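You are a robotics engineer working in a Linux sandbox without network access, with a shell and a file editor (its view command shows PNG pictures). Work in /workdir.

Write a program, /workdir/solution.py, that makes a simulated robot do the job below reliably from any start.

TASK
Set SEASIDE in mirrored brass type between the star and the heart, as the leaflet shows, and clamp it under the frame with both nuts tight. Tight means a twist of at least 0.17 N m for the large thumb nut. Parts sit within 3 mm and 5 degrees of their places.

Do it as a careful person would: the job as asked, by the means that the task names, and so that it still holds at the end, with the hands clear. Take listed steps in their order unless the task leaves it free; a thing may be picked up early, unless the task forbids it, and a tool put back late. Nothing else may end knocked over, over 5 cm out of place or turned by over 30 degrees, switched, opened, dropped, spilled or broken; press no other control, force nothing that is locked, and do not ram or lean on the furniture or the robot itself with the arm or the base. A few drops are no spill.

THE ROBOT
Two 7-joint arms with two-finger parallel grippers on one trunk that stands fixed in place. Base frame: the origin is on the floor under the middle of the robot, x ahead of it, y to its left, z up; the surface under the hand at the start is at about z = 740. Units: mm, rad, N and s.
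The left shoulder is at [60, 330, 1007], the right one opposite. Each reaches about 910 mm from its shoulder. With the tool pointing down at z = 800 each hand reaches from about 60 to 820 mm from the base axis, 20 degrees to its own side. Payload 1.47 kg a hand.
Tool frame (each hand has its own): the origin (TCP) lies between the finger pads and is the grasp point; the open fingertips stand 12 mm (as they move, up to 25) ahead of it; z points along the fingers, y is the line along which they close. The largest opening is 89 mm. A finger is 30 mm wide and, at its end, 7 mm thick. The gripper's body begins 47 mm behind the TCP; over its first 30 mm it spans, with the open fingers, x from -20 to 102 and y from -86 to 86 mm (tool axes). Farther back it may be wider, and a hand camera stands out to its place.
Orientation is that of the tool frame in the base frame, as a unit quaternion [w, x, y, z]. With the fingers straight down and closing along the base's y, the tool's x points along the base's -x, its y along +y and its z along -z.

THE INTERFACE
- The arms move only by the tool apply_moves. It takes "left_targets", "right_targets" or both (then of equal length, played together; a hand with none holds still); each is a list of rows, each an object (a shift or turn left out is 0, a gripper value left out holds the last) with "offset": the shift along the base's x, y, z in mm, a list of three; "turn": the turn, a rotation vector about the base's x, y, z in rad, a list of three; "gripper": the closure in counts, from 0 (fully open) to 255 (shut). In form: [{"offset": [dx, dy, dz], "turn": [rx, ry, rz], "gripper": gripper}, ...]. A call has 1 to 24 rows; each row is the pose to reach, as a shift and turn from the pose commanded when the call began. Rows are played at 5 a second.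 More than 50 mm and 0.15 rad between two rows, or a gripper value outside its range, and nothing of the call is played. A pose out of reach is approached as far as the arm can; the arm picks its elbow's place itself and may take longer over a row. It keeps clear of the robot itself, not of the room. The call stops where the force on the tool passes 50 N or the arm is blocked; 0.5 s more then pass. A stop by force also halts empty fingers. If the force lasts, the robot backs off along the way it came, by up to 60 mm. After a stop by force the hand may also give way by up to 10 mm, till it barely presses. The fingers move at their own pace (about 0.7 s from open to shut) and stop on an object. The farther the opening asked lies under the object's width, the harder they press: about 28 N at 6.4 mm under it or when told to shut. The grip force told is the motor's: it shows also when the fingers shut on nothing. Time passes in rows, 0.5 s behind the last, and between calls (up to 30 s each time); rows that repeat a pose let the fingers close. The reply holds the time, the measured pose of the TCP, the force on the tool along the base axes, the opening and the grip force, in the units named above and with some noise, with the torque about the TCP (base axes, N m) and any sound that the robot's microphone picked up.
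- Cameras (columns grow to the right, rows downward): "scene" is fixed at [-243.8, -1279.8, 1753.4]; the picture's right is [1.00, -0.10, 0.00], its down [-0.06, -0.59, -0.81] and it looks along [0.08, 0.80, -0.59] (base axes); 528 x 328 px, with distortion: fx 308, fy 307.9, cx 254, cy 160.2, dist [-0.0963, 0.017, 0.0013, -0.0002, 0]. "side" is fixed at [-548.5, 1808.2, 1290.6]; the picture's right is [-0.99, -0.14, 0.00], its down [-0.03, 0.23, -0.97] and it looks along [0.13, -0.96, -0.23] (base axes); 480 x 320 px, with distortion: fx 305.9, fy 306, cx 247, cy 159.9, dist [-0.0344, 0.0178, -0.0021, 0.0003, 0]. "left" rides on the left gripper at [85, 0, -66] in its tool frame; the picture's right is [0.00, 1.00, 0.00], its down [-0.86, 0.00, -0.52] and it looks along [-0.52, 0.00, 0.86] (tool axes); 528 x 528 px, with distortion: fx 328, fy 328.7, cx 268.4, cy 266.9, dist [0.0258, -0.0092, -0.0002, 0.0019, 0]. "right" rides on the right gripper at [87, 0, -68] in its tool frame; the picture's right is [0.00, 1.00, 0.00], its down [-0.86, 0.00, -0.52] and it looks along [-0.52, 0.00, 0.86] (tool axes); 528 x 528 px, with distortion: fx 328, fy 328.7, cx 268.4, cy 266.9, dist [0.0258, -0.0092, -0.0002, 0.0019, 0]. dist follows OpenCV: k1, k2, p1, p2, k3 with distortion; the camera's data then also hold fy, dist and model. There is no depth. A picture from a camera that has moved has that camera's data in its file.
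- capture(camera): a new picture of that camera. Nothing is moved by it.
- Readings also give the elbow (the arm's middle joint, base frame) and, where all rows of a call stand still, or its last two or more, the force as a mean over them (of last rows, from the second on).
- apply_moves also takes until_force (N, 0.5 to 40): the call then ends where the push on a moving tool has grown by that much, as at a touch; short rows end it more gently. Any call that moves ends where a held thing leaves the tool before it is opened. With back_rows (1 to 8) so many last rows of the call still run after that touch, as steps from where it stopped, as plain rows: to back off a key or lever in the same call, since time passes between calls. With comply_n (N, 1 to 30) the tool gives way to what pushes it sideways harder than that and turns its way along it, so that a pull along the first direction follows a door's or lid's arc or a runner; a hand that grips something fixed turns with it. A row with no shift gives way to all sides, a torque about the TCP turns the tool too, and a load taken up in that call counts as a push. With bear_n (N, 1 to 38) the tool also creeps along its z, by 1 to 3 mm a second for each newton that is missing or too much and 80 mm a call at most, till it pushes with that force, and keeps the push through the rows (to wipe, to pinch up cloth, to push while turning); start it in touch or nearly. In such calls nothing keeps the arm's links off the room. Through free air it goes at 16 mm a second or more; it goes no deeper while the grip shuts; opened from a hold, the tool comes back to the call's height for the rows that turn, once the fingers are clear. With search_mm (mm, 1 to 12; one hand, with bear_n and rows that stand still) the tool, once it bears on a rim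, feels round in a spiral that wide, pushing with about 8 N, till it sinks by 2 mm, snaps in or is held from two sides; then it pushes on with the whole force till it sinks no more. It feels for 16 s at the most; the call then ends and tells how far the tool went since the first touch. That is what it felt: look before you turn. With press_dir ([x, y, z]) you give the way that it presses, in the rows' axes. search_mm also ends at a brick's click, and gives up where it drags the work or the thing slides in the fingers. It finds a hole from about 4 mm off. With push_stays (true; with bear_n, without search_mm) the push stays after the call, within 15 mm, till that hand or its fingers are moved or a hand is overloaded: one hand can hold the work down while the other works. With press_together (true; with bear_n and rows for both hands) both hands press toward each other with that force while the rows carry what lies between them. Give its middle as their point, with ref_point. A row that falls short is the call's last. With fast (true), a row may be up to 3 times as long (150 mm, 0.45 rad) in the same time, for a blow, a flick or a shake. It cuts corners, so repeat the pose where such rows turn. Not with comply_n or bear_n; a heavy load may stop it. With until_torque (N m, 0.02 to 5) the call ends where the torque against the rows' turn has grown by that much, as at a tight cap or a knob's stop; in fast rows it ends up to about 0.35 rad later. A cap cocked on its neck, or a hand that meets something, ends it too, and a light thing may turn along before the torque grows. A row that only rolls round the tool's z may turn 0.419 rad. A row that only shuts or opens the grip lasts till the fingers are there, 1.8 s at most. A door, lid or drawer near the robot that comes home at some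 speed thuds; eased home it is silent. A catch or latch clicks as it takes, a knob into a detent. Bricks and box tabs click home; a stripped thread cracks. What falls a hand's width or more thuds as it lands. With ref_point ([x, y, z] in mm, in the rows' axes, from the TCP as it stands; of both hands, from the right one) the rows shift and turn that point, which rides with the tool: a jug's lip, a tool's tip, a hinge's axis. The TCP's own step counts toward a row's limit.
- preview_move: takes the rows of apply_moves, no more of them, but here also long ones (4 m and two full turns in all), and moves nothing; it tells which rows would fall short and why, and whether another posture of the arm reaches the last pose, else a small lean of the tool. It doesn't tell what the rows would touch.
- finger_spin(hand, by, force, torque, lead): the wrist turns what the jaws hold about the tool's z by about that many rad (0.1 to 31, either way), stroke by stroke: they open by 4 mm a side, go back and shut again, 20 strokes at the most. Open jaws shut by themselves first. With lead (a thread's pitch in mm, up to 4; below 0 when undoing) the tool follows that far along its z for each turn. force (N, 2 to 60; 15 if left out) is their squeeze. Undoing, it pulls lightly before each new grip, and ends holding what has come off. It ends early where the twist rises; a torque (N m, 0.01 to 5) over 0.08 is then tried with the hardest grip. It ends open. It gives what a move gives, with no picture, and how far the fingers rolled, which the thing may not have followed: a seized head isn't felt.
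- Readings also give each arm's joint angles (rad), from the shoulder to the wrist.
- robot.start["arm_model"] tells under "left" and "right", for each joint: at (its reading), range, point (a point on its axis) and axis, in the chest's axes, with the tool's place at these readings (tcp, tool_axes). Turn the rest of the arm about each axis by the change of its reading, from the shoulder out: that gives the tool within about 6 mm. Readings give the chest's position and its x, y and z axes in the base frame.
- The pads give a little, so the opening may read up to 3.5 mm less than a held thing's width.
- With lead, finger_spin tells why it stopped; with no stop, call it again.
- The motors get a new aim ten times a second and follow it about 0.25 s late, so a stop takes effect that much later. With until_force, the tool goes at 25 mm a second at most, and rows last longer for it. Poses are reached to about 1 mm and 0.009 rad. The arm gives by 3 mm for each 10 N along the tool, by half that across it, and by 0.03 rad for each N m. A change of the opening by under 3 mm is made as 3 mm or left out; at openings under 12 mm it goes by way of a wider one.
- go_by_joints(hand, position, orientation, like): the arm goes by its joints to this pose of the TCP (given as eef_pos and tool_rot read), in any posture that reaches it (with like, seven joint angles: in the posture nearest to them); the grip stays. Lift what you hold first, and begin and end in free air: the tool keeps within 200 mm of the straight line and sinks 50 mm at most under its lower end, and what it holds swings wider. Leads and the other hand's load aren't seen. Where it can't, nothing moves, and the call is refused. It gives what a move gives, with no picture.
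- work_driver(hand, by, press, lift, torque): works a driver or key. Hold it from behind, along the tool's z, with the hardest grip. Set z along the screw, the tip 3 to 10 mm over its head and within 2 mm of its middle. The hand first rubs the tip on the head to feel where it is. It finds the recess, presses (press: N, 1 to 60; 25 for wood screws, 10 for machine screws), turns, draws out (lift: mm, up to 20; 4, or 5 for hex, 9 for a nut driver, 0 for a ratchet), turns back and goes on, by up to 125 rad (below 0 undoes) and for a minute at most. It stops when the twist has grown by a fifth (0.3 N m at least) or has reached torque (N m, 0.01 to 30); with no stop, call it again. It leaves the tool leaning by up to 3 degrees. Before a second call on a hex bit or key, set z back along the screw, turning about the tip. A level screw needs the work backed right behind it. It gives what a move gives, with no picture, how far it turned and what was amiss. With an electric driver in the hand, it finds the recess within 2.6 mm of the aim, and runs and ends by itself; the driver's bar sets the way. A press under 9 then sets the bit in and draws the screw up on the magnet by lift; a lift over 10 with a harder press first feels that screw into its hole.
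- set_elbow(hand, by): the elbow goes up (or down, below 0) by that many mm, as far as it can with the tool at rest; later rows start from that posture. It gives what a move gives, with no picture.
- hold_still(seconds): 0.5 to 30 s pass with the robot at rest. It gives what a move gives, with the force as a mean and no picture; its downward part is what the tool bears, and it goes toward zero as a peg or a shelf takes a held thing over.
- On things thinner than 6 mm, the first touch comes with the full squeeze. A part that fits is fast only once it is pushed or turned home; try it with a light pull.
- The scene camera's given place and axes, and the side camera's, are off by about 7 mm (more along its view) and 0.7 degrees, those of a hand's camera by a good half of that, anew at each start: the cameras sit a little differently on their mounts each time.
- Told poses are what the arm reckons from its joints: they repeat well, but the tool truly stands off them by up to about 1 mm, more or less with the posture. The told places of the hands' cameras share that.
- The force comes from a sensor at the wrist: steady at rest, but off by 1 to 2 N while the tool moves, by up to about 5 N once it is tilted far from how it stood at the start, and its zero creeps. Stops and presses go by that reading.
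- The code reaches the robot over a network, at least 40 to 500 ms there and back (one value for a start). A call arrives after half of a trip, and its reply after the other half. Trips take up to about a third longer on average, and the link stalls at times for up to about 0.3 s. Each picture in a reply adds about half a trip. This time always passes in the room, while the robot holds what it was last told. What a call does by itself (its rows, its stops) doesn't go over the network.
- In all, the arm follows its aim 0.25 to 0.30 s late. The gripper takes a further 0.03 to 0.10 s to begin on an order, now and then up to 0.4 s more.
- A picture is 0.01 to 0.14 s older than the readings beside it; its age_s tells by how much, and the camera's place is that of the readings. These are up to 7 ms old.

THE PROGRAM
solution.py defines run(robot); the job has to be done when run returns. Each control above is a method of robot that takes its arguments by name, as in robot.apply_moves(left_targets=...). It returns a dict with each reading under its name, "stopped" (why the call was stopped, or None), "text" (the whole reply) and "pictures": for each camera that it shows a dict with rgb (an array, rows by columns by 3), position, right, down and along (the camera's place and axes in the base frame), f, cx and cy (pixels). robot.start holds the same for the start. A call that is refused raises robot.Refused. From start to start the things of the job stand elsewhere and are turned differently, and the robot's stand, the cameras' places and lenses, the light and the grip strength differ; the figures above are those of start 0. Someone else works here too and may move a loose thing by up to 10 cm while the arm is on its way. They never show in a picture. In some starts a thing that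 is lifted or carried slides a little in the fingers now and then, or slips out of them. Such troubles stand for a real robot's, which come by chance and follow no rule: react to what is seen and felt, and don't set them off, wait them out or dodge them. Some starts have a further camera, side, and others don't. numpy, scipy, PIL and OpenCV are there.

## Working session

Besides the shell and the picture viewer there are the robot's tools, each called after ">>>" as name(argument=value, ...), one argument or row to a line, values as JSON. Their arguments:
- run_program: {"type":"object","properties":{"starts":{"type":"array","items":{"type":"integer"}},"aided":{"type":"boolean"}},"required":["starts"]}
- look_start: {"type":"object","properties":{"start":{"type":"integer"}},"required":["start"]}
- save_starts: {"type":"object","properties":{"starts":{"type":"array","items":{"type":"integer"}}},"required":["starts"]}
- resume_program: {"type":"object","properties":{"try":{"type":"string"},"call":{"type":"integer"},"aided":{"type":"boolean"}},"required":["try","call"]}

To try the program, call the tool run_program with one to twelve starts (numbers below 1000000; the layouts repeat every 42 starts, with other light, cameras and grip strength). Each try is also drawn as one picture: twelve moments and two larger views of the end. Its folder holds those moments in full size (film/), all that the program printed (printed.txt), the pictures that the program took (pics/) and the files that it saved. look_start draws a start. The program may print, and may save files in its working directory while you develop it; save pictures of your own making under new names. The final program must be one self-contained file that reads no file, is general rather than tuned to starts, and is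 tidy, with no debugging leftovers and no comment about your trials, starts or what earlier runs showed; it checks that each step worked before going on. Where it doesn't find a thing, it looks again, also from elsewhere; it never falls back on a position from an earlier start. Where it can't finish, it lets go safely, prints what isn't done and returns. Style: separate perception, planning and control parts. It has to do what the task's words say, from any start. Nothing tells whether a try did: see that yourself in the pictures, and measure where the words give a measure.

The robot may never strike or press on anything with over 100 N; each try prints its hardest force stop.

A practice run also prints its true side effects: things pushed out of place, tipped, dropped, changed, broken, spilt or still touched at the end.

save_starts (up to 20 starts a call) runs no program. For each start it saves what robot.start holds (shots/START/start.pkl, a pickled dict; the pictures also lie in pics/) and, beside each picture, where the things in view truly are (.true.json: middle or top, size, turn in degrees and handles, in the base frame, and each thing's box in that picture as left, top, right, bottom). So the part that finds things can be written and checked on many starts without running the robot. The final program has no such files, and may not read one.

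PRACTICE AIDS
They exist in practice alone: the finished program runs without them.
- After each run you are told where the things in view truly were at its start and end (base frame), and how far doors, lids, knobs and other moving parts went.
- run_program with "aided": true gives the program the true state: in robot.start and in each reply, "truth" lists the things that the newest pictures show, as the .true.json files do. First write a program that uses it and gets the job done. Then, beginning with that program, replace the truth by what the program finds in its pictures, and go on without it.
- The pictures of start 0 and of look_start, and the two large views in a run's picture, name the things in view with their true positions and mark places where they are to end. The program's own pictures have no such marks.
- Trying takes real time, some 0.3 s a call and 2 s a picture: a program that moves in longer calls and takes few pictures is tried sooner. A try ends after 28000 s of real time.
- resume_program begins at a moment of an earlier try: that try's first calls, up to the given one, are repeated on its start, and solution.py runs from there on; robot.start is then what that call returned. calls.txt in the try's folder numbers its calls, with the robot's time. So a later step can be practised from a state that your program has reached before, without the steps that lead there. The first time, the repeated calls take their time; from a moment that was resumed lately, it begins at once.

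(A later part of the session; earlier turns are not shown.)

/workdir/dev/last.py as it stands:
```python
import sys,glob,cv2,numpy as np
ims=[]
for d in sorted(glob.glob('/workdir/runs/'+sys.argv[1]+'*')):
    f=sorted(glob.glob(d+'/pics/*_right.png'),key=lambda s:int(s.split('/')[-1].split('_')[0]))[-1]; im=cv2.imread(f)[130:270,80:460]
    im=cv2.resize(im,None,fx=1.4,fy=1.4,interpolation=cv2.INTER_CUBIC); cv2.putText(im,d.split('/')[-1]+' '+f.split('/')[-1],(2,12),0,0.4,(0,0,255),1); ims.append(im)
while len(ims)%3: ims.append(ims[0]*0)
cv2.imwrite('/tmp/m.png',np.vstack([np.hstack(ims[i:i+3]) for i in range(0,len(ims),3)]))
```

View /tmp/m.png

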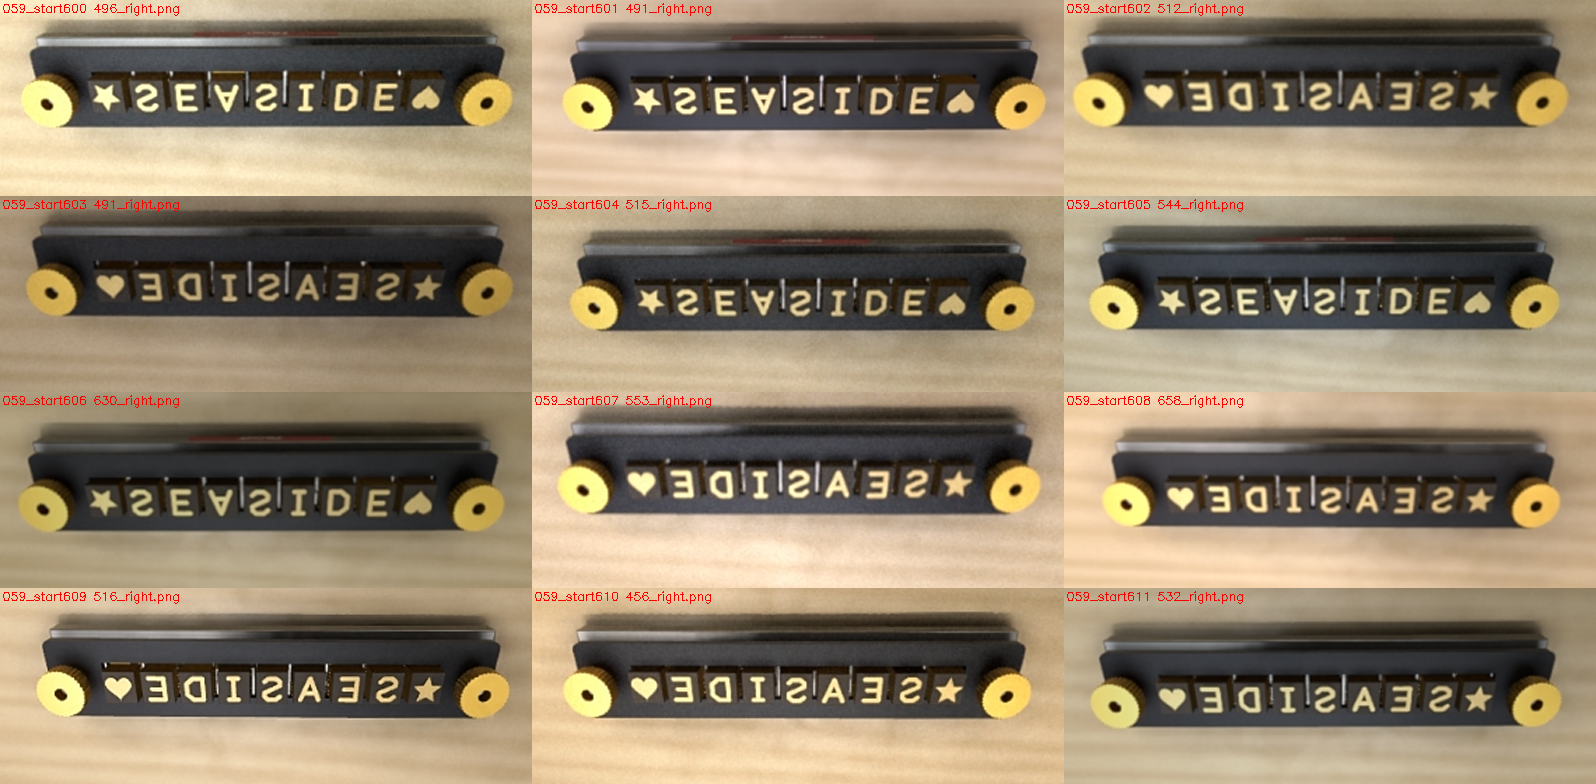

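>>> run_program(
  starts=[612,613,614,615,616,617,618,619,620,621,622,623],
)

```text
start 612: the program ran to its end; ended at 860 s after 474 calls; force stops 0; side effects: none; picture: runs/060_start612/film.png
truly, at the start (base frame, mm): type holder middle [673.0, -57.0, 760.0], turned 166.0 degrees; star type middle [721.0, 174.0, 760.0], turned 157.0 degrees; letter s type middle [784.0, 228.0, 760.0], turned 90.0 degrees; letter e type middle [640.0, 348.0, 760.0], turned -82.0 degrees; letter a type middle [640.0, 168.0, 760.0], turned -90.0 degrees; letter s type middle [712.0, 288.0, 760.0], turned 0.0 degrees; letter i type middle [640.0, 288.0, 760.0], turned -96.0 degrees; letter d type middle [784.0, 288.0, 760.0], turned 90.0 degrees; letter e type middle [712.0, 228.0, 760.0], turned -180.0 degrees; heart type middle [640.0, 228.0, 760.0], turned -85.0 degrees; clamp frame middle [757.0, -356.0, 759.0], turned -92.0 degrees; large thumb nut middle [665.0, -274.0, 758.0], turned -113.0 degrees; letter t type middle [712.0, 348.0, 760.0], turned 85.0 degrees; type board middle [710.0, 270.0, 744.0], turned -90.0 degrees; letter r type middle [784.0, 348.0, 760.0], turned -90.0 degrees; letter f type middle [784.0, 168.0, 760.0], turned -90.0 degrees
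truly, at the end (base frame, mm): type holder middle [401.0, -8.0, 760.0], turned 89.0 degrees; star type middle [402.0, 76.0, 766.0], turned 89.0 degrees; letter s type middle [402.0, 54.0, 766.0], turned 89.0 degrees; letter e type middle [402.0, 33.0, 766.0], turned 89.0 degrees; letter a type middle [401.0, 13.0, 766.0], turned 90.0 degrees; letter s type middle [401.0, -8.0, 766.0], turned 90.0 degrees; letter i type middle [401.0, -30.0, 766.0], turned -91.0 degrees; letter d type middle [401.0, -51.0, 766.0], turned 89.0 degrees; letter e type middle [400.0, -72.0, 766.0], turned 90.0 degrees; heart type middle [401.0, -93.0, 766.0], turned 89.0 degrees; clamp frame middle [401.0, -9.0, 763.0], turned -91.0 degrees; large thumb nut middle [402.0, 104.0, 777.0], turned -136.0 degrees; red tape gun middle [499.0, -677.0, 769.0], turned 0.0 degrees; eyelet tin middle [615.0, -575.0, 755.0], turned -84.0 degrees; brown carton left bottom flap middle [388.0, -850.0, 750.0], turned to 0.0 degrees (shut 90.0, open 0.0)
truly, parts that move: brown carton left bottom flap turns from 90 (shut) to 0 (open) degrees: 0 at the start, 0 to 0 on the way, 0 at the end; brown carton left top flap turns from 90 (shut) to 0 (open) degrees: 0 at the start, 0 to 0 on the way, 0 at the end
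Trying again to set type 3 (D), because the left hand missed its grip.
SEASIDE is set and clamped.

start 613: the program ran to its end; ended at 941 s after 558 calls; force stops 0; side effects: none; picture: runs/060_start613/film.png
truly, at the start (base frame, mm): type holder middle [663.0, -120.0, 760.0], turned 162.0 degrees; star type middle [671.0, 121.0, 760.0], turned -8.0 degrees; letter s type middle [752.0, 160.0, 760.0], turned 175.0 degrees; letter e type middle [590.0, 298.0, 760.0], turned -82.0 degrees; letter a type middle [590.0, 118.0, 760.0], turned -90.0 degrees; letter s type middle [662.0, 238.0, 760.0], turned 0.0 degrees; letter i type middle [590.0, 238.0, 760.0], turned -96.0 degrees; letter d type middle [734.0, 238.0, 760.0], turned 90.0 degrees; letter e type middle [662.0, 178.0, 760.0], turned -180.0 degrees; heart type middle [590.0, 178.0, 760.0], turned -85.0 degrees; clamp frame middle [716.0, -412.0, 759.0], turned -88.0 degrees; large thumb nut middle [614.0, -346.0, 758.0], turned -88.0 degrees; large thumb nut middle [617.0, -394.0, 758.0], turned -90.0 degrees
truly, at the end (base frame, mm): type holder middle [401.0, -8.0, 760.0], turned 90.0 degrees; star type middle [401.0, 77.0, 766.0], turned 90.0 degrees; letter s type middle [401.0, 55.0, 766.0], turned 90.0 degrees; letter e type middle [401.0, 34.0, 766.0], turned 90.0 degrees; letter a type middle [401.0, 14.0, 766.0], turned 90.0 degrees; letter s type middle [401.0, -7.0, 766.0], turned -90.0 degrees; letter i type middle [401.0, -29.0, 766.0], turned -90.0 degrees; letter d type middle [401.0, -49.0, 766.0], turned 90.0 degrees; letter e type middle [401.0, -70.0, 766.0], turned 90.0 degrees; heart type middle [401.0, -92.0, 766.0], turned 90.0 degrees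; clamp frame middle [401.0, -8.0, 763.0], turned -90.0 degrees; large thumb nut middle [401.0, 104.0, 777.0], turned -110.0 degrees; eyelet tin middle [565.0, -625.0, 755.0], turned -84.0 degrees; red tape gun middle [449.0, -727.0, 769.0], turned 0.0 degrees; clamp board middle [661.0, -414.0, 748.0], turned -88.0 degrees; letter t type middle [662.0, 298.0, 760.0], turned 85.0 degrees
Trying again to set type 3 (D), because a part slipped out of the left hand.
Trying again to set type 3 (D), because a part slipped out of the left hand.
Trying again to set type 3 (D), because a part slipped out of the left hand.
SEASIDE is set and clamped.

start 614: the program ran to its end; ended at 1090 s after 549 calls; force stops 0; side effects: none; picture: runs/060_start614/film.png
truly, at the start (base frame, mm): type holder middle [566.0, -9.0, 760.0], turned 29.0 degrees; star type middle [624.0, 235.0, 760.0], turned -36.0 degrees; letter s type middle [684.0, 278.0, 760.0], turned 90.0 degrees; letter e type middle [540.0, 398.0, 760.0], turned -82.0 degrees; letter a type middle [540.0, 218.0, 760.0], turned -90.0 degrees; letter s type middle [612.0, 338.0, 760.0], turned 0.0 degrees; letter i type middle [540.0, 338.0, 760.0], turned -96.0 degrees; letter d type middle [684.0, 338.0, 760.0], turned 90.0 degrees; letter e type middle [612.0, 278.0, 760.0], turned -180.0 degrees; heart type middle [540.0, 278.0, 760.0], turned -85.0 degrees; clamp frame middle [655.0, -302.0, 759.0], turned -85.0 degrees; large thumb nut middle [549.0, -240.0, 758.0], turned -85.0 degrees; large thumb nut middle [556.0, -320.0, 758.0], turned -85.0 degrees; letter t type middle [612.0, 398.0, 760.0], turned 85.0 degrees; type board middle [610.0, 320.0, 744.0], turned -90.0 degrees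; letter r type middle [684.0, 398.0, 760.0], turned -90.0 degrees
truly, at the end (base frame, mm): type holder middle [399.0, 2.0, 760.0], turned 87.0 degrees; star type middle [403.0, 87.0, 766.0], turned 87.0 degrees; letter s type middle [399.0, 2.0, 766.0], turned 87.0 degrees; letter e type middle [396.0, -61.0, 766.0], turned 87.0 degrees; letter a type middle [401.0, 23.0, 766.0], turned 87.0 degrees; letter s type middle [402.0, 65.0, 766.0], turned 87.0 degrees; letter i type middle [398.0, -19.0, 766.0], turned -93.0 degrees; letter d type middle [397.0, -40.0, 766.0], turned 87.0 degrees; letter e type middle [401.0, 44.0, 766.0], turned 87.0 degrees; heart type middle [395.0, -83.0, 766.0], turned 87.0 degrees; clamp frame middle [399.0, 1.0, 763.0], turned -93.0 degrees; large thumb nut middle [405.0, 114.0, 777.0], turned -114.0 degrees; large thumb nut middle [394.0, -110.0, 777.0], turned -111.0 degrees; red tape gun middle [399.0, -628.0, 769.0], turned 0.0 degrees; eyelet tin middle [515.0, -525.0, 755.0], turned -84.0 degrees; letter t type middle [612.0, 398.0, 760.0], turned 85.0 degrees
Trying again to set type 3 (D), because a part slipped out of the left hand.
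Trying again to set type 4 (I), because a part slipped out of the left hand.
Trying again to set type 9 (star), because a part slipped out of the left hand.
Trying again to set type 9 (star), because a part slipped out of the left hand.
SEASIDE is set and clamped.

start 615: the program ran to its end; ended at 859 s after 489 calls; force stops 0; side effects: none; picture: runs/060_start615/film.png
truly, at the start (base frame, mm): type holder middle [611.0, -84.0, 760.0], turned 147.0 degrees; star type middle [612.0, 118.0, 760.0], turned -90.0 degrees; letter s type middle [684.0, 178.0, 760.0], turned 90.0 degrees; letter e type middle [540.0, 298.0, 760.0], turned -82.0 degrees; letter a type middle [540.0, 118.0, 760.0], turned -90.0 degrees; letter s type middle [612.0, 238.0, 760.0], turned 0.0 degrees; letter i type middle [540.0, 238.0, 760.0], turned -96.0 degrees; letter d type middle [700.0, 246.0, 760.0], turned -45.0 degrees; letter e type middle [612.0, 178.0, 760.0], turned -180.0 degrees; heart type middle [540.0, 178.0, 760.0], turned -85.0 degrees; clamp frame middle [667.0, -379.0, 759.0], turned -90.0 degrees; large thumb nut middle [568.0, -308.0, 758.0], turned -90.0 degrees; large thumb nut middle [555.0, -363.0, 758.0], turned 75.0 degrees; letter t type middle [612.0, 298.0, 760.0], turned 85.0 degrees; type board middle [610.0, 220.0, 744.0], turned -90.0 degrees; clamp board middle [612.0, -379.0, 748.0], turned -90.0 degrees
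truly, at the end (base frame, mm): type holder middle [401.0, -6.0, 760.0], turned 90.0 degrees; star type middle [402.0, 79.0, 766.0], turned 90.0 degrees; letter s type middle [401.0, -6.0, 766.0], turned 90.0 degrees; letter e type middle [401.0, 36.0, 766.0], turned 90.0 degrees; letter a type middle [401.0, 15.0, 766.0], turned 90.0 degrees; letter s type middle [402.0, 57.0, 766.0], turned -90.0 degrees; letter i type middle [401.0, -27.0, 766.0], turned -90.0 degrees; letter d type middle [401.0, -48.0, 766.0], turned 90.0 degrees; letter e type middle [400.0, -69.0, 766.0], turned 90.0 degrees; heart type middle [401.0, -90.0, 766.0], turned 90.0 degrees; clamp frame middle [401.0, -6.0, 763.0], turned -90.0 degrees; large thumb nut middle [402.0, 106.0, 777.0], turned -122.0 degrees; large thumb nut middle [400.0, -118.0, 777.0], turned 48.0 degrees; eyelet tin middle [515.0, -625.0, 755.0], turned -84.0 degrees; red tape gun middle [399.0, -728.0, 769.0], turned 0.0 degrees; clamp board middle [612.0, -379.0, 748.0], turned -90.0 degrees
Trying again to set type 3 (D), because a part slipped out of the left hand.
Trying again to set type 5 (S), because the left hand missed its grip.
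Trying again to set type 8 (S), because a part slipped out of the left hand.
SEASIDE is set and clamped.

start 616: the program ran to its end; ended at 1055 s after 503 calls; force stops 0; side effects: none; picture: runs/060_start616/film.png
truly, at the start (base frame, mm): type holder middle [663.0, -20.0, 760.0], turned 163.0 degrees; star type middle [662.0, 118.0, 760.0], turned -90.0 degrees; letter s type middle [734.0, 178.0, 760.0], turned 90.0 degrees; letter e type middle [590.0, 298.0, 760.0], turned -82.0 degrees; letter a type middle [581.0, 120.0, 760.0], turned 107.0 degrees; letter s type middle [662.0, 238.0, 760.0], turned 0.0 degrees; letter i type middle [590.0, 238.0, 760.0], turned -96.0 degrees; letter d type middle [734.0, 238.0, 760.0], turned 90.0 degrees; letter e type middle [662.0, 178.0, 760.0], turned 180.0 degrees; heart type middle [590.0, 178.0, 760.0], turned -85.0 degrees; clamp frame middle [706.0, -366.0, 759.0], turned -84.0 degrees; large thumb nut middle [599.0, -307.0, 758.0], turned -84.0 degrees; large thumb nut middle [603.0, -363.0, 758.0], turned -61.0 degrees; clamp board middle [651.0, -372.0, 748.0], turned -84.0 degrees
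truly, at the end (base frame, mm): type holder middle [402.0, -7.0, 760.0], turned 89.0 degrees; star type middle [403.0, 78.0, 766.0], turned 89.0 degrees; letter s type middle [401.0, -6.0, 766.0], turned 89.0 degrees; letter e type middle [403.0, 36.0, 766.0], turned 89.0 degrees; letter a type middle [402.0, 14.0, 766.0], turned 89.0 degrees; letter s type middle [403.0, 56.0, 766.0], turned 89.0 degrees; letter i type middle [401.0, -27.0, 766.0], turned -91.0 degrees; letter d type middle [401.0, -49.0, 766.0], turned 89.0 degrees; letter e type middle [401.0, -70.0, 766.0], turned 89.0 degrees; heart type middle [401.0, -91.0, 766.0], turned 89.0 degrees; clamp frame middle [402.0, -7.0, 763.0], turned -91.0 degrees; large thumb nut middle [403.0, 105.0, 777.0], turned -112.0 degrees; large thumb nut middle [400.0, -119.0, 777.0], turned -85.0 degrees; eyelet tin middle [565.0, -625.0, 755.0], turned -84.0 degrees; red tape gun middle [449.0, -728.0, 769.0], turned 0.0 degrees; clamp board middle [651.0, -372.0, 748.0], turned -84.0 degrees
Trying again to set type 1 (heart), because a part slipped out of the left hand.
Trying again to set type 9 (star), because a part slipped out of the left hand.
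Trying again to set type 9 (star), because a part slipped out of the left hand.
SEASIDE is set and clamped.

start 617: the program ran to its end; ended at 900 s after 524 calls; force stops 0; side effects: none; picture: runs/060_start617/film.png
truly, at the start (base frame, mm): type holder middle [696.0, -12.0, 760.0], turned -134.0 degrees; star type middle [712.0, 168.0, 760.0], turned -90.0 degrees; letter s type middle [784.0, 228.0, 760.0], turned 90.0 degrees; letter e type middle [640.0, 348.0, 760.0], turned -82.0 degrees; letter a type middle [640.0, 168.0, 760.0], turned -90.0 degrees; letter s type middle [712.0, 288.0, 760.0], turned 0.0 degrees; letter i type middle [640.0, 288.0, 760.0], turned -96.0 degrees; letter d type middle [784.0, 288.0, 760.0], turned 90.0 degrees; letter e type middle [712.0, 228.0, 760.0], turned -180.0 degrees; heart type middle [640.0, 228.0, 760.0], turned -85.0 degrees; clamp frame middle [758.0, -344.0, 759.0], turned -95.0 degrees; large thumb nut middle [658.0, -276.0, 758.0], turned -33.0 degrees; large thumb nut middle [669.0, -320.0, 758.0], turned 175.0 degrees; clamp board middle [703.0, -340.0, 748.0], turned -95.0 degrees; type board middle [710.0, 270.0, 744.0], turned -90.0 degrees; letter t type middle [712.0, 348.0, 760.0], turned 85.0 degrees
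truly, at the end (base frame, mm): type holder middle [401.0, -5.0, 760.0], turned -91.0 degrees; star type middle [400.0, -89.0, 766.0], turned -90.0 degrees; letter s type middle [401.0, -68.0, 766.0], turned 89.0 degrees; letter e type middle [402.0, 58.0, 766.0], turned -91.0 degrees; letter a type middle [401.0, -25.0, 766.0], turned -90.0 degrees; letter s type middle [401.0, -4.0, 766.0], turned -91.0 degrees; letter i type middle [401.0, 17.0, 766.0], turned -91.0 degrees; letter d type middle [402.0, 37.0, 766.0], turned -90.0 degrees; letter e type middle [401.0, -47.0, 766.0], turned -91.0 degrees; heart type middle [402.0, 79.0, 766.0], turned -91.0 degrees; clamp frame middle [401.0, -5.0, 763.0], turned -90.0 degrees; large thumb nut middle [400.0, -117.0, 777.0], turned -58.0 degrees; large thumb nut middle [402.0, 107.0, 777.0], turned 152.0 degrees; red tape gun middle [499.0, -677.0, 769.0], turned 0.0 degrees; eyelet tin middle [615.0, -575.0, 755.0], turned -84.0 degrees; brown carton left bottom flap middle [388.0, -850.0, 750.0], turned to 0.0 degrees (shut 90.0, open 0.0)
truly, parts that move: brown carton left bottom flap turns from 90 (shut) to 0 (open) degrees: 0 at the start, 0 to 0 on the way, 0 at the end
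Trying again to set type 9 (star), because a part slipped out of the left hand.
Trying again to set type 9 (star), because a part slipped out of the left hand.
SEASIDE is set and clamped.

start 618: the program ran to its end; ended at 832 s after 458 calls; force stops 0; side effects: none; picture: runs/060_start618/film.png
truly, at the start (base frame, mm): type holder middle [608.0, -72.0, 760.0], turned 174.0 degrees; star type middle [611.0, 134.0, 760.0], turned -170.0 degrees; letter s type middle [684.0, 178.0, 760.0], turned 90.0 degrees; letter e type middle [540.0, 298.0, 760.0], turned -82.0 degrees; letter a type middle [540.0, 118.0, 760.0], turned -90.0 degrees; letter s type middle [604.0, 223.0, 760.0], turned 153.0 degrees; letter i type middle [540.0, 238.0, 760.0], turned -96.0 degrees; letter d type middle [700.0, 224.0, 760.0], turned 169.0 degrees; letter e type middle [612.0, 178.0, 760.0], turned -180.0 degrees; heart type middle [556.0, 189.0, 760.0], turned -87.0 degrees; clamp frame middle [662.0, -340.0, 756.0], turned 109.0 degrees; large thumb nut middle [540.0, -275.0, 758.0], turned -87.0 degrees; large thumb nut middle [544.0, -355.0, 758.0], turned -87.0 degrees; letter t type middle [612.0, 298.0, 760.0], turned 85.0 degrees; type board middle [610.0, 220.0, 744.0], turned -90.0 degrees; letter r type middle [684.0, 298.0, 760.0], turned -90.0 degrees
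truly, at the end (base frame, mm): type holder middle [400.0, -3.0, 760.0], turned -90.0 degrees; star type middle [400.0, -88.0, 766.0], turned -90.0 degrees; letter s type middle [400.0, -4.0, 766.0], turned 90.0 degrees; letter e type middle [400.0, 60.0, 766.0], turned -90.0 degrees; letter a type middle [400.0, -25.0, 766.0], turned -90.0 degrees; letter s type middle [400.0, -66.0, 766.0], turned 90.0 degrees; letter i type middle [400.0, 17.0, 766.0], turned -90.0 degrees; letter d type middle [400.0, 39.0, 766.0], turned -90.0 degrees; letter e type middle [400.0, -45.0, 766.0], turned -90.0 degrees; heart type middle [400.0, 80.0, 766.0], turned -90.0 degrees; clamp frame middle [401.0, -3.0, 763.0], turned 90.0 degrees; large thumb nut middle [400.0, -115.0, 777.0], turned -118.0 degrees; large thumb nut middle [400.0, 109.0, 777.0], turned -115.0 degrees; eyelet tin middle [515.0, -625.0, 755.0], turned -84.0 degrees; red tape gun middle [399.0, -728.0, 769.0], turned 0.0 degrees; clamp board middle [589.0, -343.0, 748.0], turned -87.0 degrees
Trying again to set type 8 (S), because a part slipped out of the left hand.
Trying again to lay the frame, because a part slipped out of the right hand.
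SEASIDE is set and clamped.

start 619: the program ran to its end; ended at 797 s after 471 calls; force stops 0; side effects: none; picture: runs/060_start619/film.png
truly, at the start (base frame, mm): type holder middle [603.0, -20.0, 760.0], turned 7.0 degrees; star type middle [612.0, 168.0, 760.0], turned -90.0 degrees; letter s type middle [684.0, 228.0, 760.0], turned 90.0 degrees; letter e type middle [554.0, 363.0, 760.0], turned -149.0 degrees; letter a type middle [540.0, 168.0, 760.0], turned -90.0 degrees; letter s type middle [612.0, 288.0, 760.0], turned 0.0 degrees; letter i type middle [552.0, 300.0, 760.0], turned 49.0 degrees; letter d type middle [704.0, 298.0, 760.0], turned -112.0 degrees; letter e type middle [612.0, 228.0, 760.0], turned 180.0 degrees; heart type middle [540.0, 228.0, 760.0], turned -85.0 degrees; clamp frame middle [646.0, -365.0, 759.0], turned -89.0 degrees; large thumb nut middle [545.0, -298.0, 758.0], turned -89.0 degrees; large thumb nut middle [547.0, -378.0, 758.0], turned -89.0 degrees; clamp board middle [591.0, -367.0, 748.0], turned -89.0 degrees; type board middle [610.0, 270.0, 744.0], turned -90.0 degrees; letter t type middle [612.0, 348.0, 760.0], turned 85.0 degrees
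truly, at the end (base frame, mm): type holder middle [399.0, -4.0, 760.0], turned 90.0 degrees; star type middle [399.0, 80.0, 766.0], turned 90.0 degrees; letter s type middle [399.0, -3.0, 766.0], turned 90.0 degrees; letter e type middle [399.0, 38.0, 766.0], turned 90.0 degrees; letter a type middle [399.0, 18.0, 766.0], turned 90.0 degrees; letter s type middle [399.0, 60.0, 766.0], turned -90.0 degrees; letter i type middle [399.0, -24.0, 766.0], turned 90.0 degrees; letter d type middle [399.0, -46.0, 766.0], turned 90.0 degrees; letter e type middle [399.0, -67.0, 766.0], turned 90.0 degrees; heart type middle [398.0, -88.0, 766.0], turned 89.0 degrees; clamp frame middle [399.0, -4.0, 763.0], turned -90.0 degrees; large thumb nut middle [400.0, 108.0, 777.0], turned -117.0 degrees; large thumb nut middle [398.0, -116.0, 777.0], turned -109.0 degrees; eyelet tin middle [515.0, -575.0, 755.0], turned -84.0 degrees; red tape gun middle [399.0, -678.0, 769.0], turned 0.0 degrees; clamp board middle [591.0, -367.0, 748.0], turned -89.0 degrees
Trying again to set type 2 (E), because a part slipped out of the left hand.
Trying again to set type 9 (star), because a part slipped out of the left hand.
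SEASIDE is set and clamped.

start 620: the program ran to its end; ended at 948 s after 541 calls; force stops 0; side effects: none; picture: runs/060_start620/film.png
truly, at the start (base frame, mm): type holder middle [694.0, -75.0, 760.0], turned -11.0 degrees; star type middle [722.0, 185.0, 760.0], turned 127.0 degrees; letter s type middle [784.0, 228.0, 760.0], turned 90.0 degrees; letter e type middle [651.0, 365.0, 760.0], turned 75.0 degrees; letter a type middle [640.0, 168.0, 760.0], turned -90.0 degrees; letter s type middle [712.0, 288.0, 760.0], turned 0.0 degrees; letter i type middle [642.0, 270.0, 760.0], turned 37.0 degrees; letter d type middle [784.0, 288.0, 760.0], turned 90.0 degrees; letter e type middle [712.0, 228.0, 760.0], turned -180.0 degrees; heart type middle [640.0, 228.0, 760.0], turned -85.0 degrees; clamp frame middle [751.0, -341.0, 759.0], turned -82.0 degrees; large thumb nut middle [668.0, -331.0, 758.0], turned 160.0 degrees; clamp board middle [696.0, -349.0, 748.0], turned -82.0 degrees
truly, at the end (base frame, mm): type holder middle [401.0, -7.0, 760.0], turned -91.0 degrees; star type middle [401.0, -91.0, 766.0], turned -91.0 degrees; letter s type middle [400.0, -70.0, 766.0], turned 90.0 degrees; letter e type middle [402.0, 56.0, 766.0], turned -91.0 degrees; letter a type middle [401.0, -28.0, 766.0], turned -90.0 degrees; letter s type middle [401.0, -6.0, 766.0], turned 89.0 degrees; letter i type middle [401.0, 14.0, 766.0], turned 89.0 degrees; letter d type middle [402.0, 35.0, 766.0], turned -90.0 degrees; letter e type middle [401.0, -49.0, 766.0], turned -91.0 degrees; heart type middle [402.0, 77.0, 766.0], turned -91.0 degrees; clamp frame middle [402.0, -7.0, 763.0], turned -91.0 degrees; red tape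 gun middle [499.0, -677.0, 769.0], turned 0.0 degrees; eyelet tin middle [615.0, -575.0, 755.0], turned -84.0 degrees; brown carton left bottom flap middle [388.0, -850.0, 750.0], turned to 0.0 degrees (shut 90.0, open 0.0)
truly, parts that move: brown carton left bottom flap turns from 90 (shut) to 0 (open) degrees: 0 at the start, 0 to 0 on the way, 0 at the end
Trying again to set type 7 (E), because a part slipped out of the left hand.
Trying again to set type 8 (S), because the type does not go into its pocket.
Trying again to set type 8 (S), because the left hand missed its grip.
SEASIDE is set and clamped.

start 621: the program ran to its end; ended at 827 s after 490 calls; force stops 0; side effects: none; picture: runs/060_start621/film.png
truly, at the start (base frame, mm): type holder middle [545.0, -93.0, 760.0], turned 117.0 degrees; star type middle [612.0, 118.0, 760.0], turned -90.0 degrees; letter s type middle [684.0, 178.0, 760.0], turned 90.0 degrees; letter e type middle [540.0, 298.0, 760.0], turned -82.0 degrees; letter a type middle [540.0, 118.0, 760.0], turned -90.0 degrees; letter s type middle [612.0, 238.0, 760.0], turned 0.0 degrees; letter i type middle [540.0, 238.0, 760.0], turned -96.0 degrees; letter d type middle [684.0, 238.0, 760.0], turned 90.0 degrees; letter e type middle [606.0, 194.0, 760.0], turned 131.0 degrees; heart type middle [540.0, 178.0, 760.0], turned -85.0 degrees; clamp frame middle [664.0, -388.0, 759.0], turned -89.0 degrees; large thumb nut middle [562.0, -330.0, 758.0], turned 177.0 degrees; large thumb nut middle [569.0, -374.0, 758.0], turned -52.0 degrees; letter t type middle [612.0, 298.0, 760.0], turned 85.0 degrees; type board middle [610.0, 220.0, 744.0], turned -90.0 degrees; letter r type middle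 [684.0, 298.0, 760.0], turned -90.0 degrees
truly, at the end (base frame, mm): type holder middle [401.0, -7.0, 760.0], turned 89.0 degrees; star type middle [402.0, 77.0, 766.0], turned 89.0 degrees; letter s type middle [401.0, -7.0, 766.0], turned 90.0 degrees; letter e type middle [400.0, -70.0, 766.0], turned 89.0 degrees; letter a type middle [402.0, 14.0, 766.0], turned 89.0 degrees; letter s type middle [402.0, 56.0, 766.0], turned 89.0 degrees; letter i type middle [401.0, -28.0, 766.0], turned -91.0 degrees; letter d type middle [401.0, -49.0, 766.0], turned 89.0 degrees; letter e type middle [402.0, 35.0, 766.0], turned 89.0 degrees; heart type middle [400.0, -92.0, 766.0], turned 89.0 degrees; clamp frame middle [402.0, -7.0, 763.0], turned -91.0 degrees; large thumb nut middle [403.0, 105.0, 777.0], turned 143.0 degrees; large thumb nut middle [399.0, -119.0, 777.0], turned -82.0 degrees; eyelet tin middle [515.0, -625.0, 755.0], turned -84.0 degrees; red tape gun middle [399.0, -728.0, 769.0], turned 0.0 degrees; clamp board middle [609.0, -389.0, 748.0], turned -89.0 degrees
Trying again to set type 6 (A), because the left hand missed its grip.
Trying again to set type 8 (S), because a part slipped out of the left hand.
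Trying again to set type 9 (star), because a part slipped out of the left hand.
SEASIDE is set and clamped.

start 622: the program ran to its end; ended at 971 s after 461 calls; force stops 0; side effects: none; picture: runs/060_start622/film.png
truly, at the start (base frame, mm): type holder middle [649.0, -19.0, 760.0], turned -1.0 degrees; star type middle [662.0, 218.0, 760.0], turned -90.0 degrees; letter s type middle [744.0, 295.0, 760.0], turned -155.0 degrees; letter e type middle [590.0, 398.0, 760.0], turned -82.0 degrees; letter a type middle [590.0, 218.0, 760.0], turned -90.0 degrees; letter s type middle [677.0, 339.0, 760.0], turned 155.0 degrees; letter i type middle [590.0, 338.0, 760.0], turned -96.0 degrees; letter d type middle [734.0, 338.0, 760.0], turned 90.0 degrees; letter e type middle [672.0, 290.0, 760.0], turned 66.0 degrees; heart type middle [590.0, 278.0, 760.0], turned -85.0 degrees; clamp frame middle [707.0, -248.0, 759.0], turned -86.0 degrees; large thumb nut middle [603.0, -184.0, 758.0], turned -86.0 degrees; large thumb nut middle [608.0, -264.0, 758.0], turned -86.0 degrees; letter t type middle [662.0, 398.0, 760.0], turned 85.0 degrees; type board middle [660.0, 320.0, 744.0], turned -90.0 degrees; letter r type middle [734.0, 398.0, 760.0], turned -90.0 degrees
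truly, at the end (base frame, mm): type holder middle [401.0, 7.0, 760.0], turned 90.0 degrees; star type middle [401.0, 91.0, 766.0], turned 90.0 degrees; letter s type middle [401.0, 7.0, 766.0], turned -90.0 degrees; letter e type middle [401.0, 49.0, 766.0], turned 90.0 degrees; letter a type middle [401.0, 28.0, 766.0], turned 90.0 degrees; letter s type middle [401.0, 70.0, 766.0], turned 90.0 degrees; letter i type middle [401.0, -14.0, 766.0], turned -90.0 degrees; letter d type middle [401.0, -35.0, 766.0], turned 90.0 degrees; letter e type middle [401.0, -56.0, 766.0], turned 90.0 degrees; heart type middle [401.0, -78.0, 766.0], turned 90.0 degrees; clamp frame middle [401.0, 7.0, 763.0], turned -90.0 degrees; large thumb nut middle [401.0, 119.0, 777.0], turned -114.0 degrees; large thumb nut middle [400.0, -105.0, 777.0], turned -111.0 degrees; red tape gun middle [449.0, -628.0, 769.0], turned 0.0 degrees; eyelet tin middle [565.0, -525.0, 755.0], turned -84.0 degrees; letter t type middle [662.0, 398.0, 760.0], turned 85.0 degrees
truly, parts that move: brown carton left bottom flap turns from 90 (shut) to 0 (open) degrees: 0 at the start, 0 to 0 on the way, 0 at the end
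Trying again to set type 7 (E), because a part slipped out of the left hand.
Trying again to set type 8 (S), because the left hand missed its grip.
SEASIDE is set and clamped.

start 623: the program ran to its end; ended at 822 s after 420 calls; force stops 0; side effects: none; picture: runs/060_start623/film.png
truly, at the start (base frame, mm): type holder middle [646.0, 36.0, 760.0], turned 82.0 degrees; star type middle [612.0, 218.0, 760.0], turned -90.0 degrees; letter s type middle [684.0, 278.0, 760.0], turned 90.0 degrees; letter e type middle [540.0, 398.0, 760.0], turned -82.0 degrees; letter a type middle [540.0, 218.0, 760.0], turned -90.0 degrees; letter s type middle [632.0, 355.0, 760.0], turned -96.0 degrees; letter i type middle [540.0, 338.0, 760.0], turned -96.0 degrees; letter d type middle [684.0, 338.0, 760.0], turned 90.0 degrees; letter e type middle [630.0, 272.0, 760.0], turned -59.0 degrees; heart type middle [540.0, 278.0, 760.0], turned -85.0 degrees; clamp frame middle [649.0, -278.0, 759.0], turned -89.0 degrees; large thumb nut middle [548.0, -209.0, 758.0], turned -89.0 degrees; large thumb nut middle [559.0, -262.0, 758.0], turned -91.0 degrees; type board middle [610.0, 320.0, 744.0], turned -90.0 degrees; letter t type middle [612.0, 398.0, 760.0], turned 85.0 degrees; letter f type middle [684.0, 218.0, 760.0], turned -90.0 degrees
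truly, at the end (base frame, mm): type holder middle [398.0, 4.0, 760.0], turned 90.0 degrees; star type middle [399.0, 89.0, 766.0], turned 90.0 degrees; letter s type middle [399.0, 4.0, 766.0], turned 90.0 degrees; letter e type middle [398.0, -59.0, 766.0], turned 90.0 degrees; letter a type middle [398.0, 25.0, 766.0], turned 90.0 degrees; letter s type middle [399.0, 67.0, 766.0], turned -90.0 degrees; letter i type middle [398.0, -17.0, 766.0], turned -90.0 degrees; letter d type middle [398.0, -38.0, 766.0], turned 90.0 degrees; letter e type middle [399.0, 46.0, 766.0], turned 90.0 degrees; heart type middle [398.0, -80.0, 766.0], turned 90.0 degrees; clamp frame middle [399.0, 4.0, 763.0], turned -90.0 degrees; large thumb nut middle [399.0, 116.0, 777.0], turned -121.0 degrees; large thumb nut middle [398.0, -108.0, 777.0], turned -121.0 degrees; red tape gun middle [399.0, -628.0, 769.0], turned 0.0 degrees; eyelet tin middle [515.0, -525.0, 755.0], turned -84.0 degrees; letter t type middle [612.0, 398.0, 760.0], turned 85.0 degrees
truly, parts that move: brown carton left wall turns from 90 (shut) to 0 (open) degrees: 2 at the start, 2 to 2 on the way, 2 at the end
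SEASIDE is set and clamped.
```

```bash
cd /workdir; python3 dev/last.py 060; head -c 600 runs/060_start620/calls.txt; wc -l runs/060_start620/calls.txt
```

```text
1 2.6 s go_by_joints
2 4.8 s go_by_joints
3 5.9 s hold_still
4 6.0 s capture
5 8.0 s go_by_joints
6 9.1 s hold_still
7 9.2 s capture
8 13.7 s go_by_joints
9 15.3 s go_by_joints
10 16.4 s hold_still
11 16.5 s capture
12 17.9 s go_by_joints
13 18.9 s hold_still
14 19.1 s capture
15 23.0 s go_by_joints
16 24.1 s hold_still
17 24.2 s capture
18 27.4 s go_by_joints
19 30.7 s go_by_joints
20 32.6 s apply_moves
21 33.7 s hold_still
22 33.8 s capture
23 34.8 s apply_moves
24 39.5 s apply_moves
25 41.3 s apply_moves
26 46.0 s apply_moves
27 47.6 s apply_moves
28 52.3 s apply_moves
29 53.5 s apply_moves541 runs/060_start620/calls.txt
```

View /tmp/m.png

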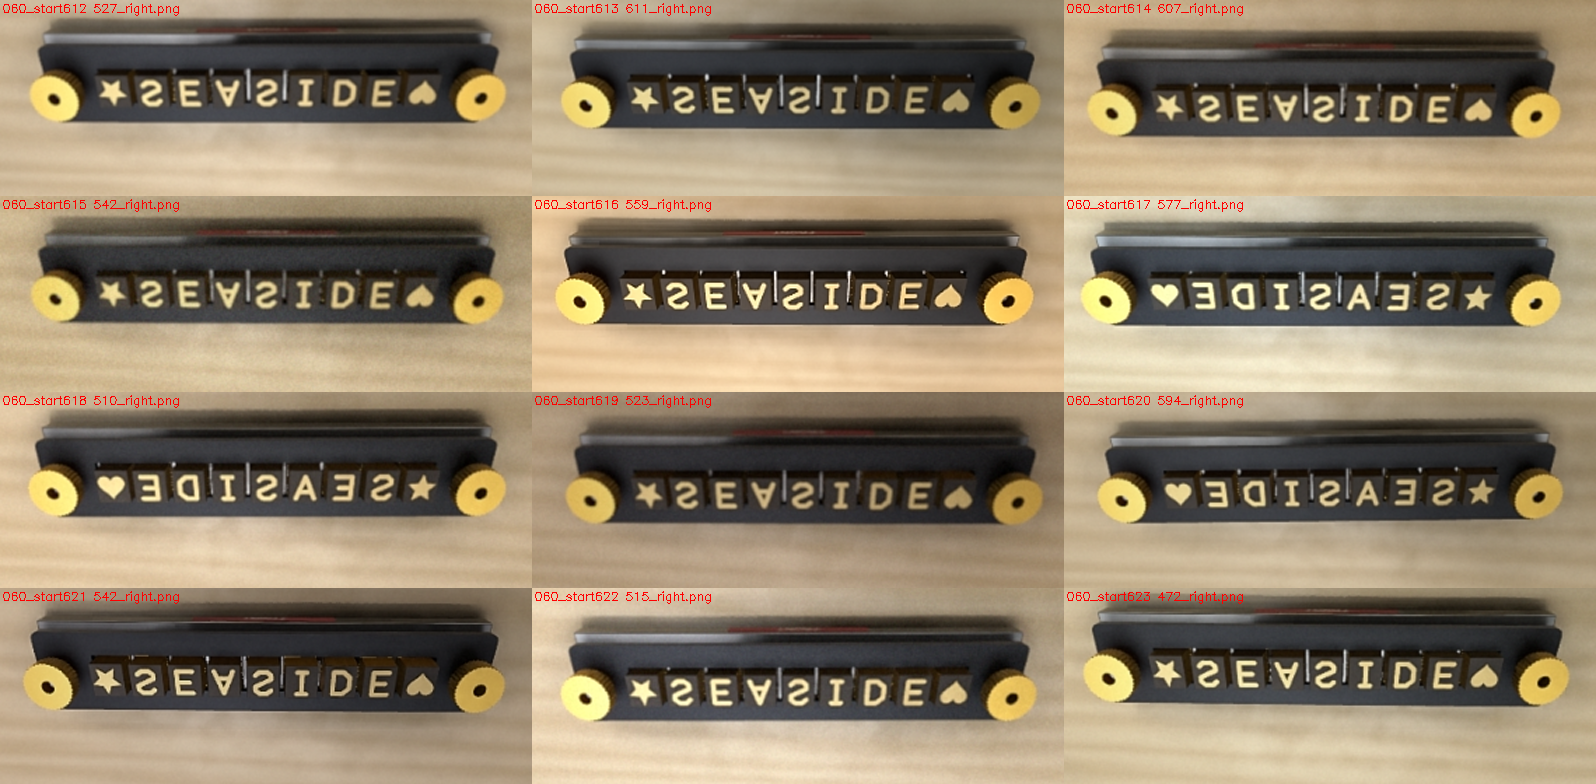

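```bash
cd /workdir; python3 - <<'EOF'
import glob,cv2,numpy as np
d='runs/060_start617'
fs=sorted(glob.glob(d+'/pics/*_left.png'),key=lambda s:int(s.split('/')[-1].split('_')[0]))[-28:]
ims=[]
for f in fs:
    im=cv2.resize(cv2.imread(f)[40:400,84:444],(220,220),interpolation=cv2.INTER_AREA); cv2.putText(im,f.split('/')[-1][:-9],(2,12),0,0.45,(0,0,255),1); ims.append(im)
cv2.imwrite('/tmp/m.png',np.vstack([np.hstack(ims[i:i+7]) for i in range(0,28,7)]))
EOF
```

```text
(no output)
```

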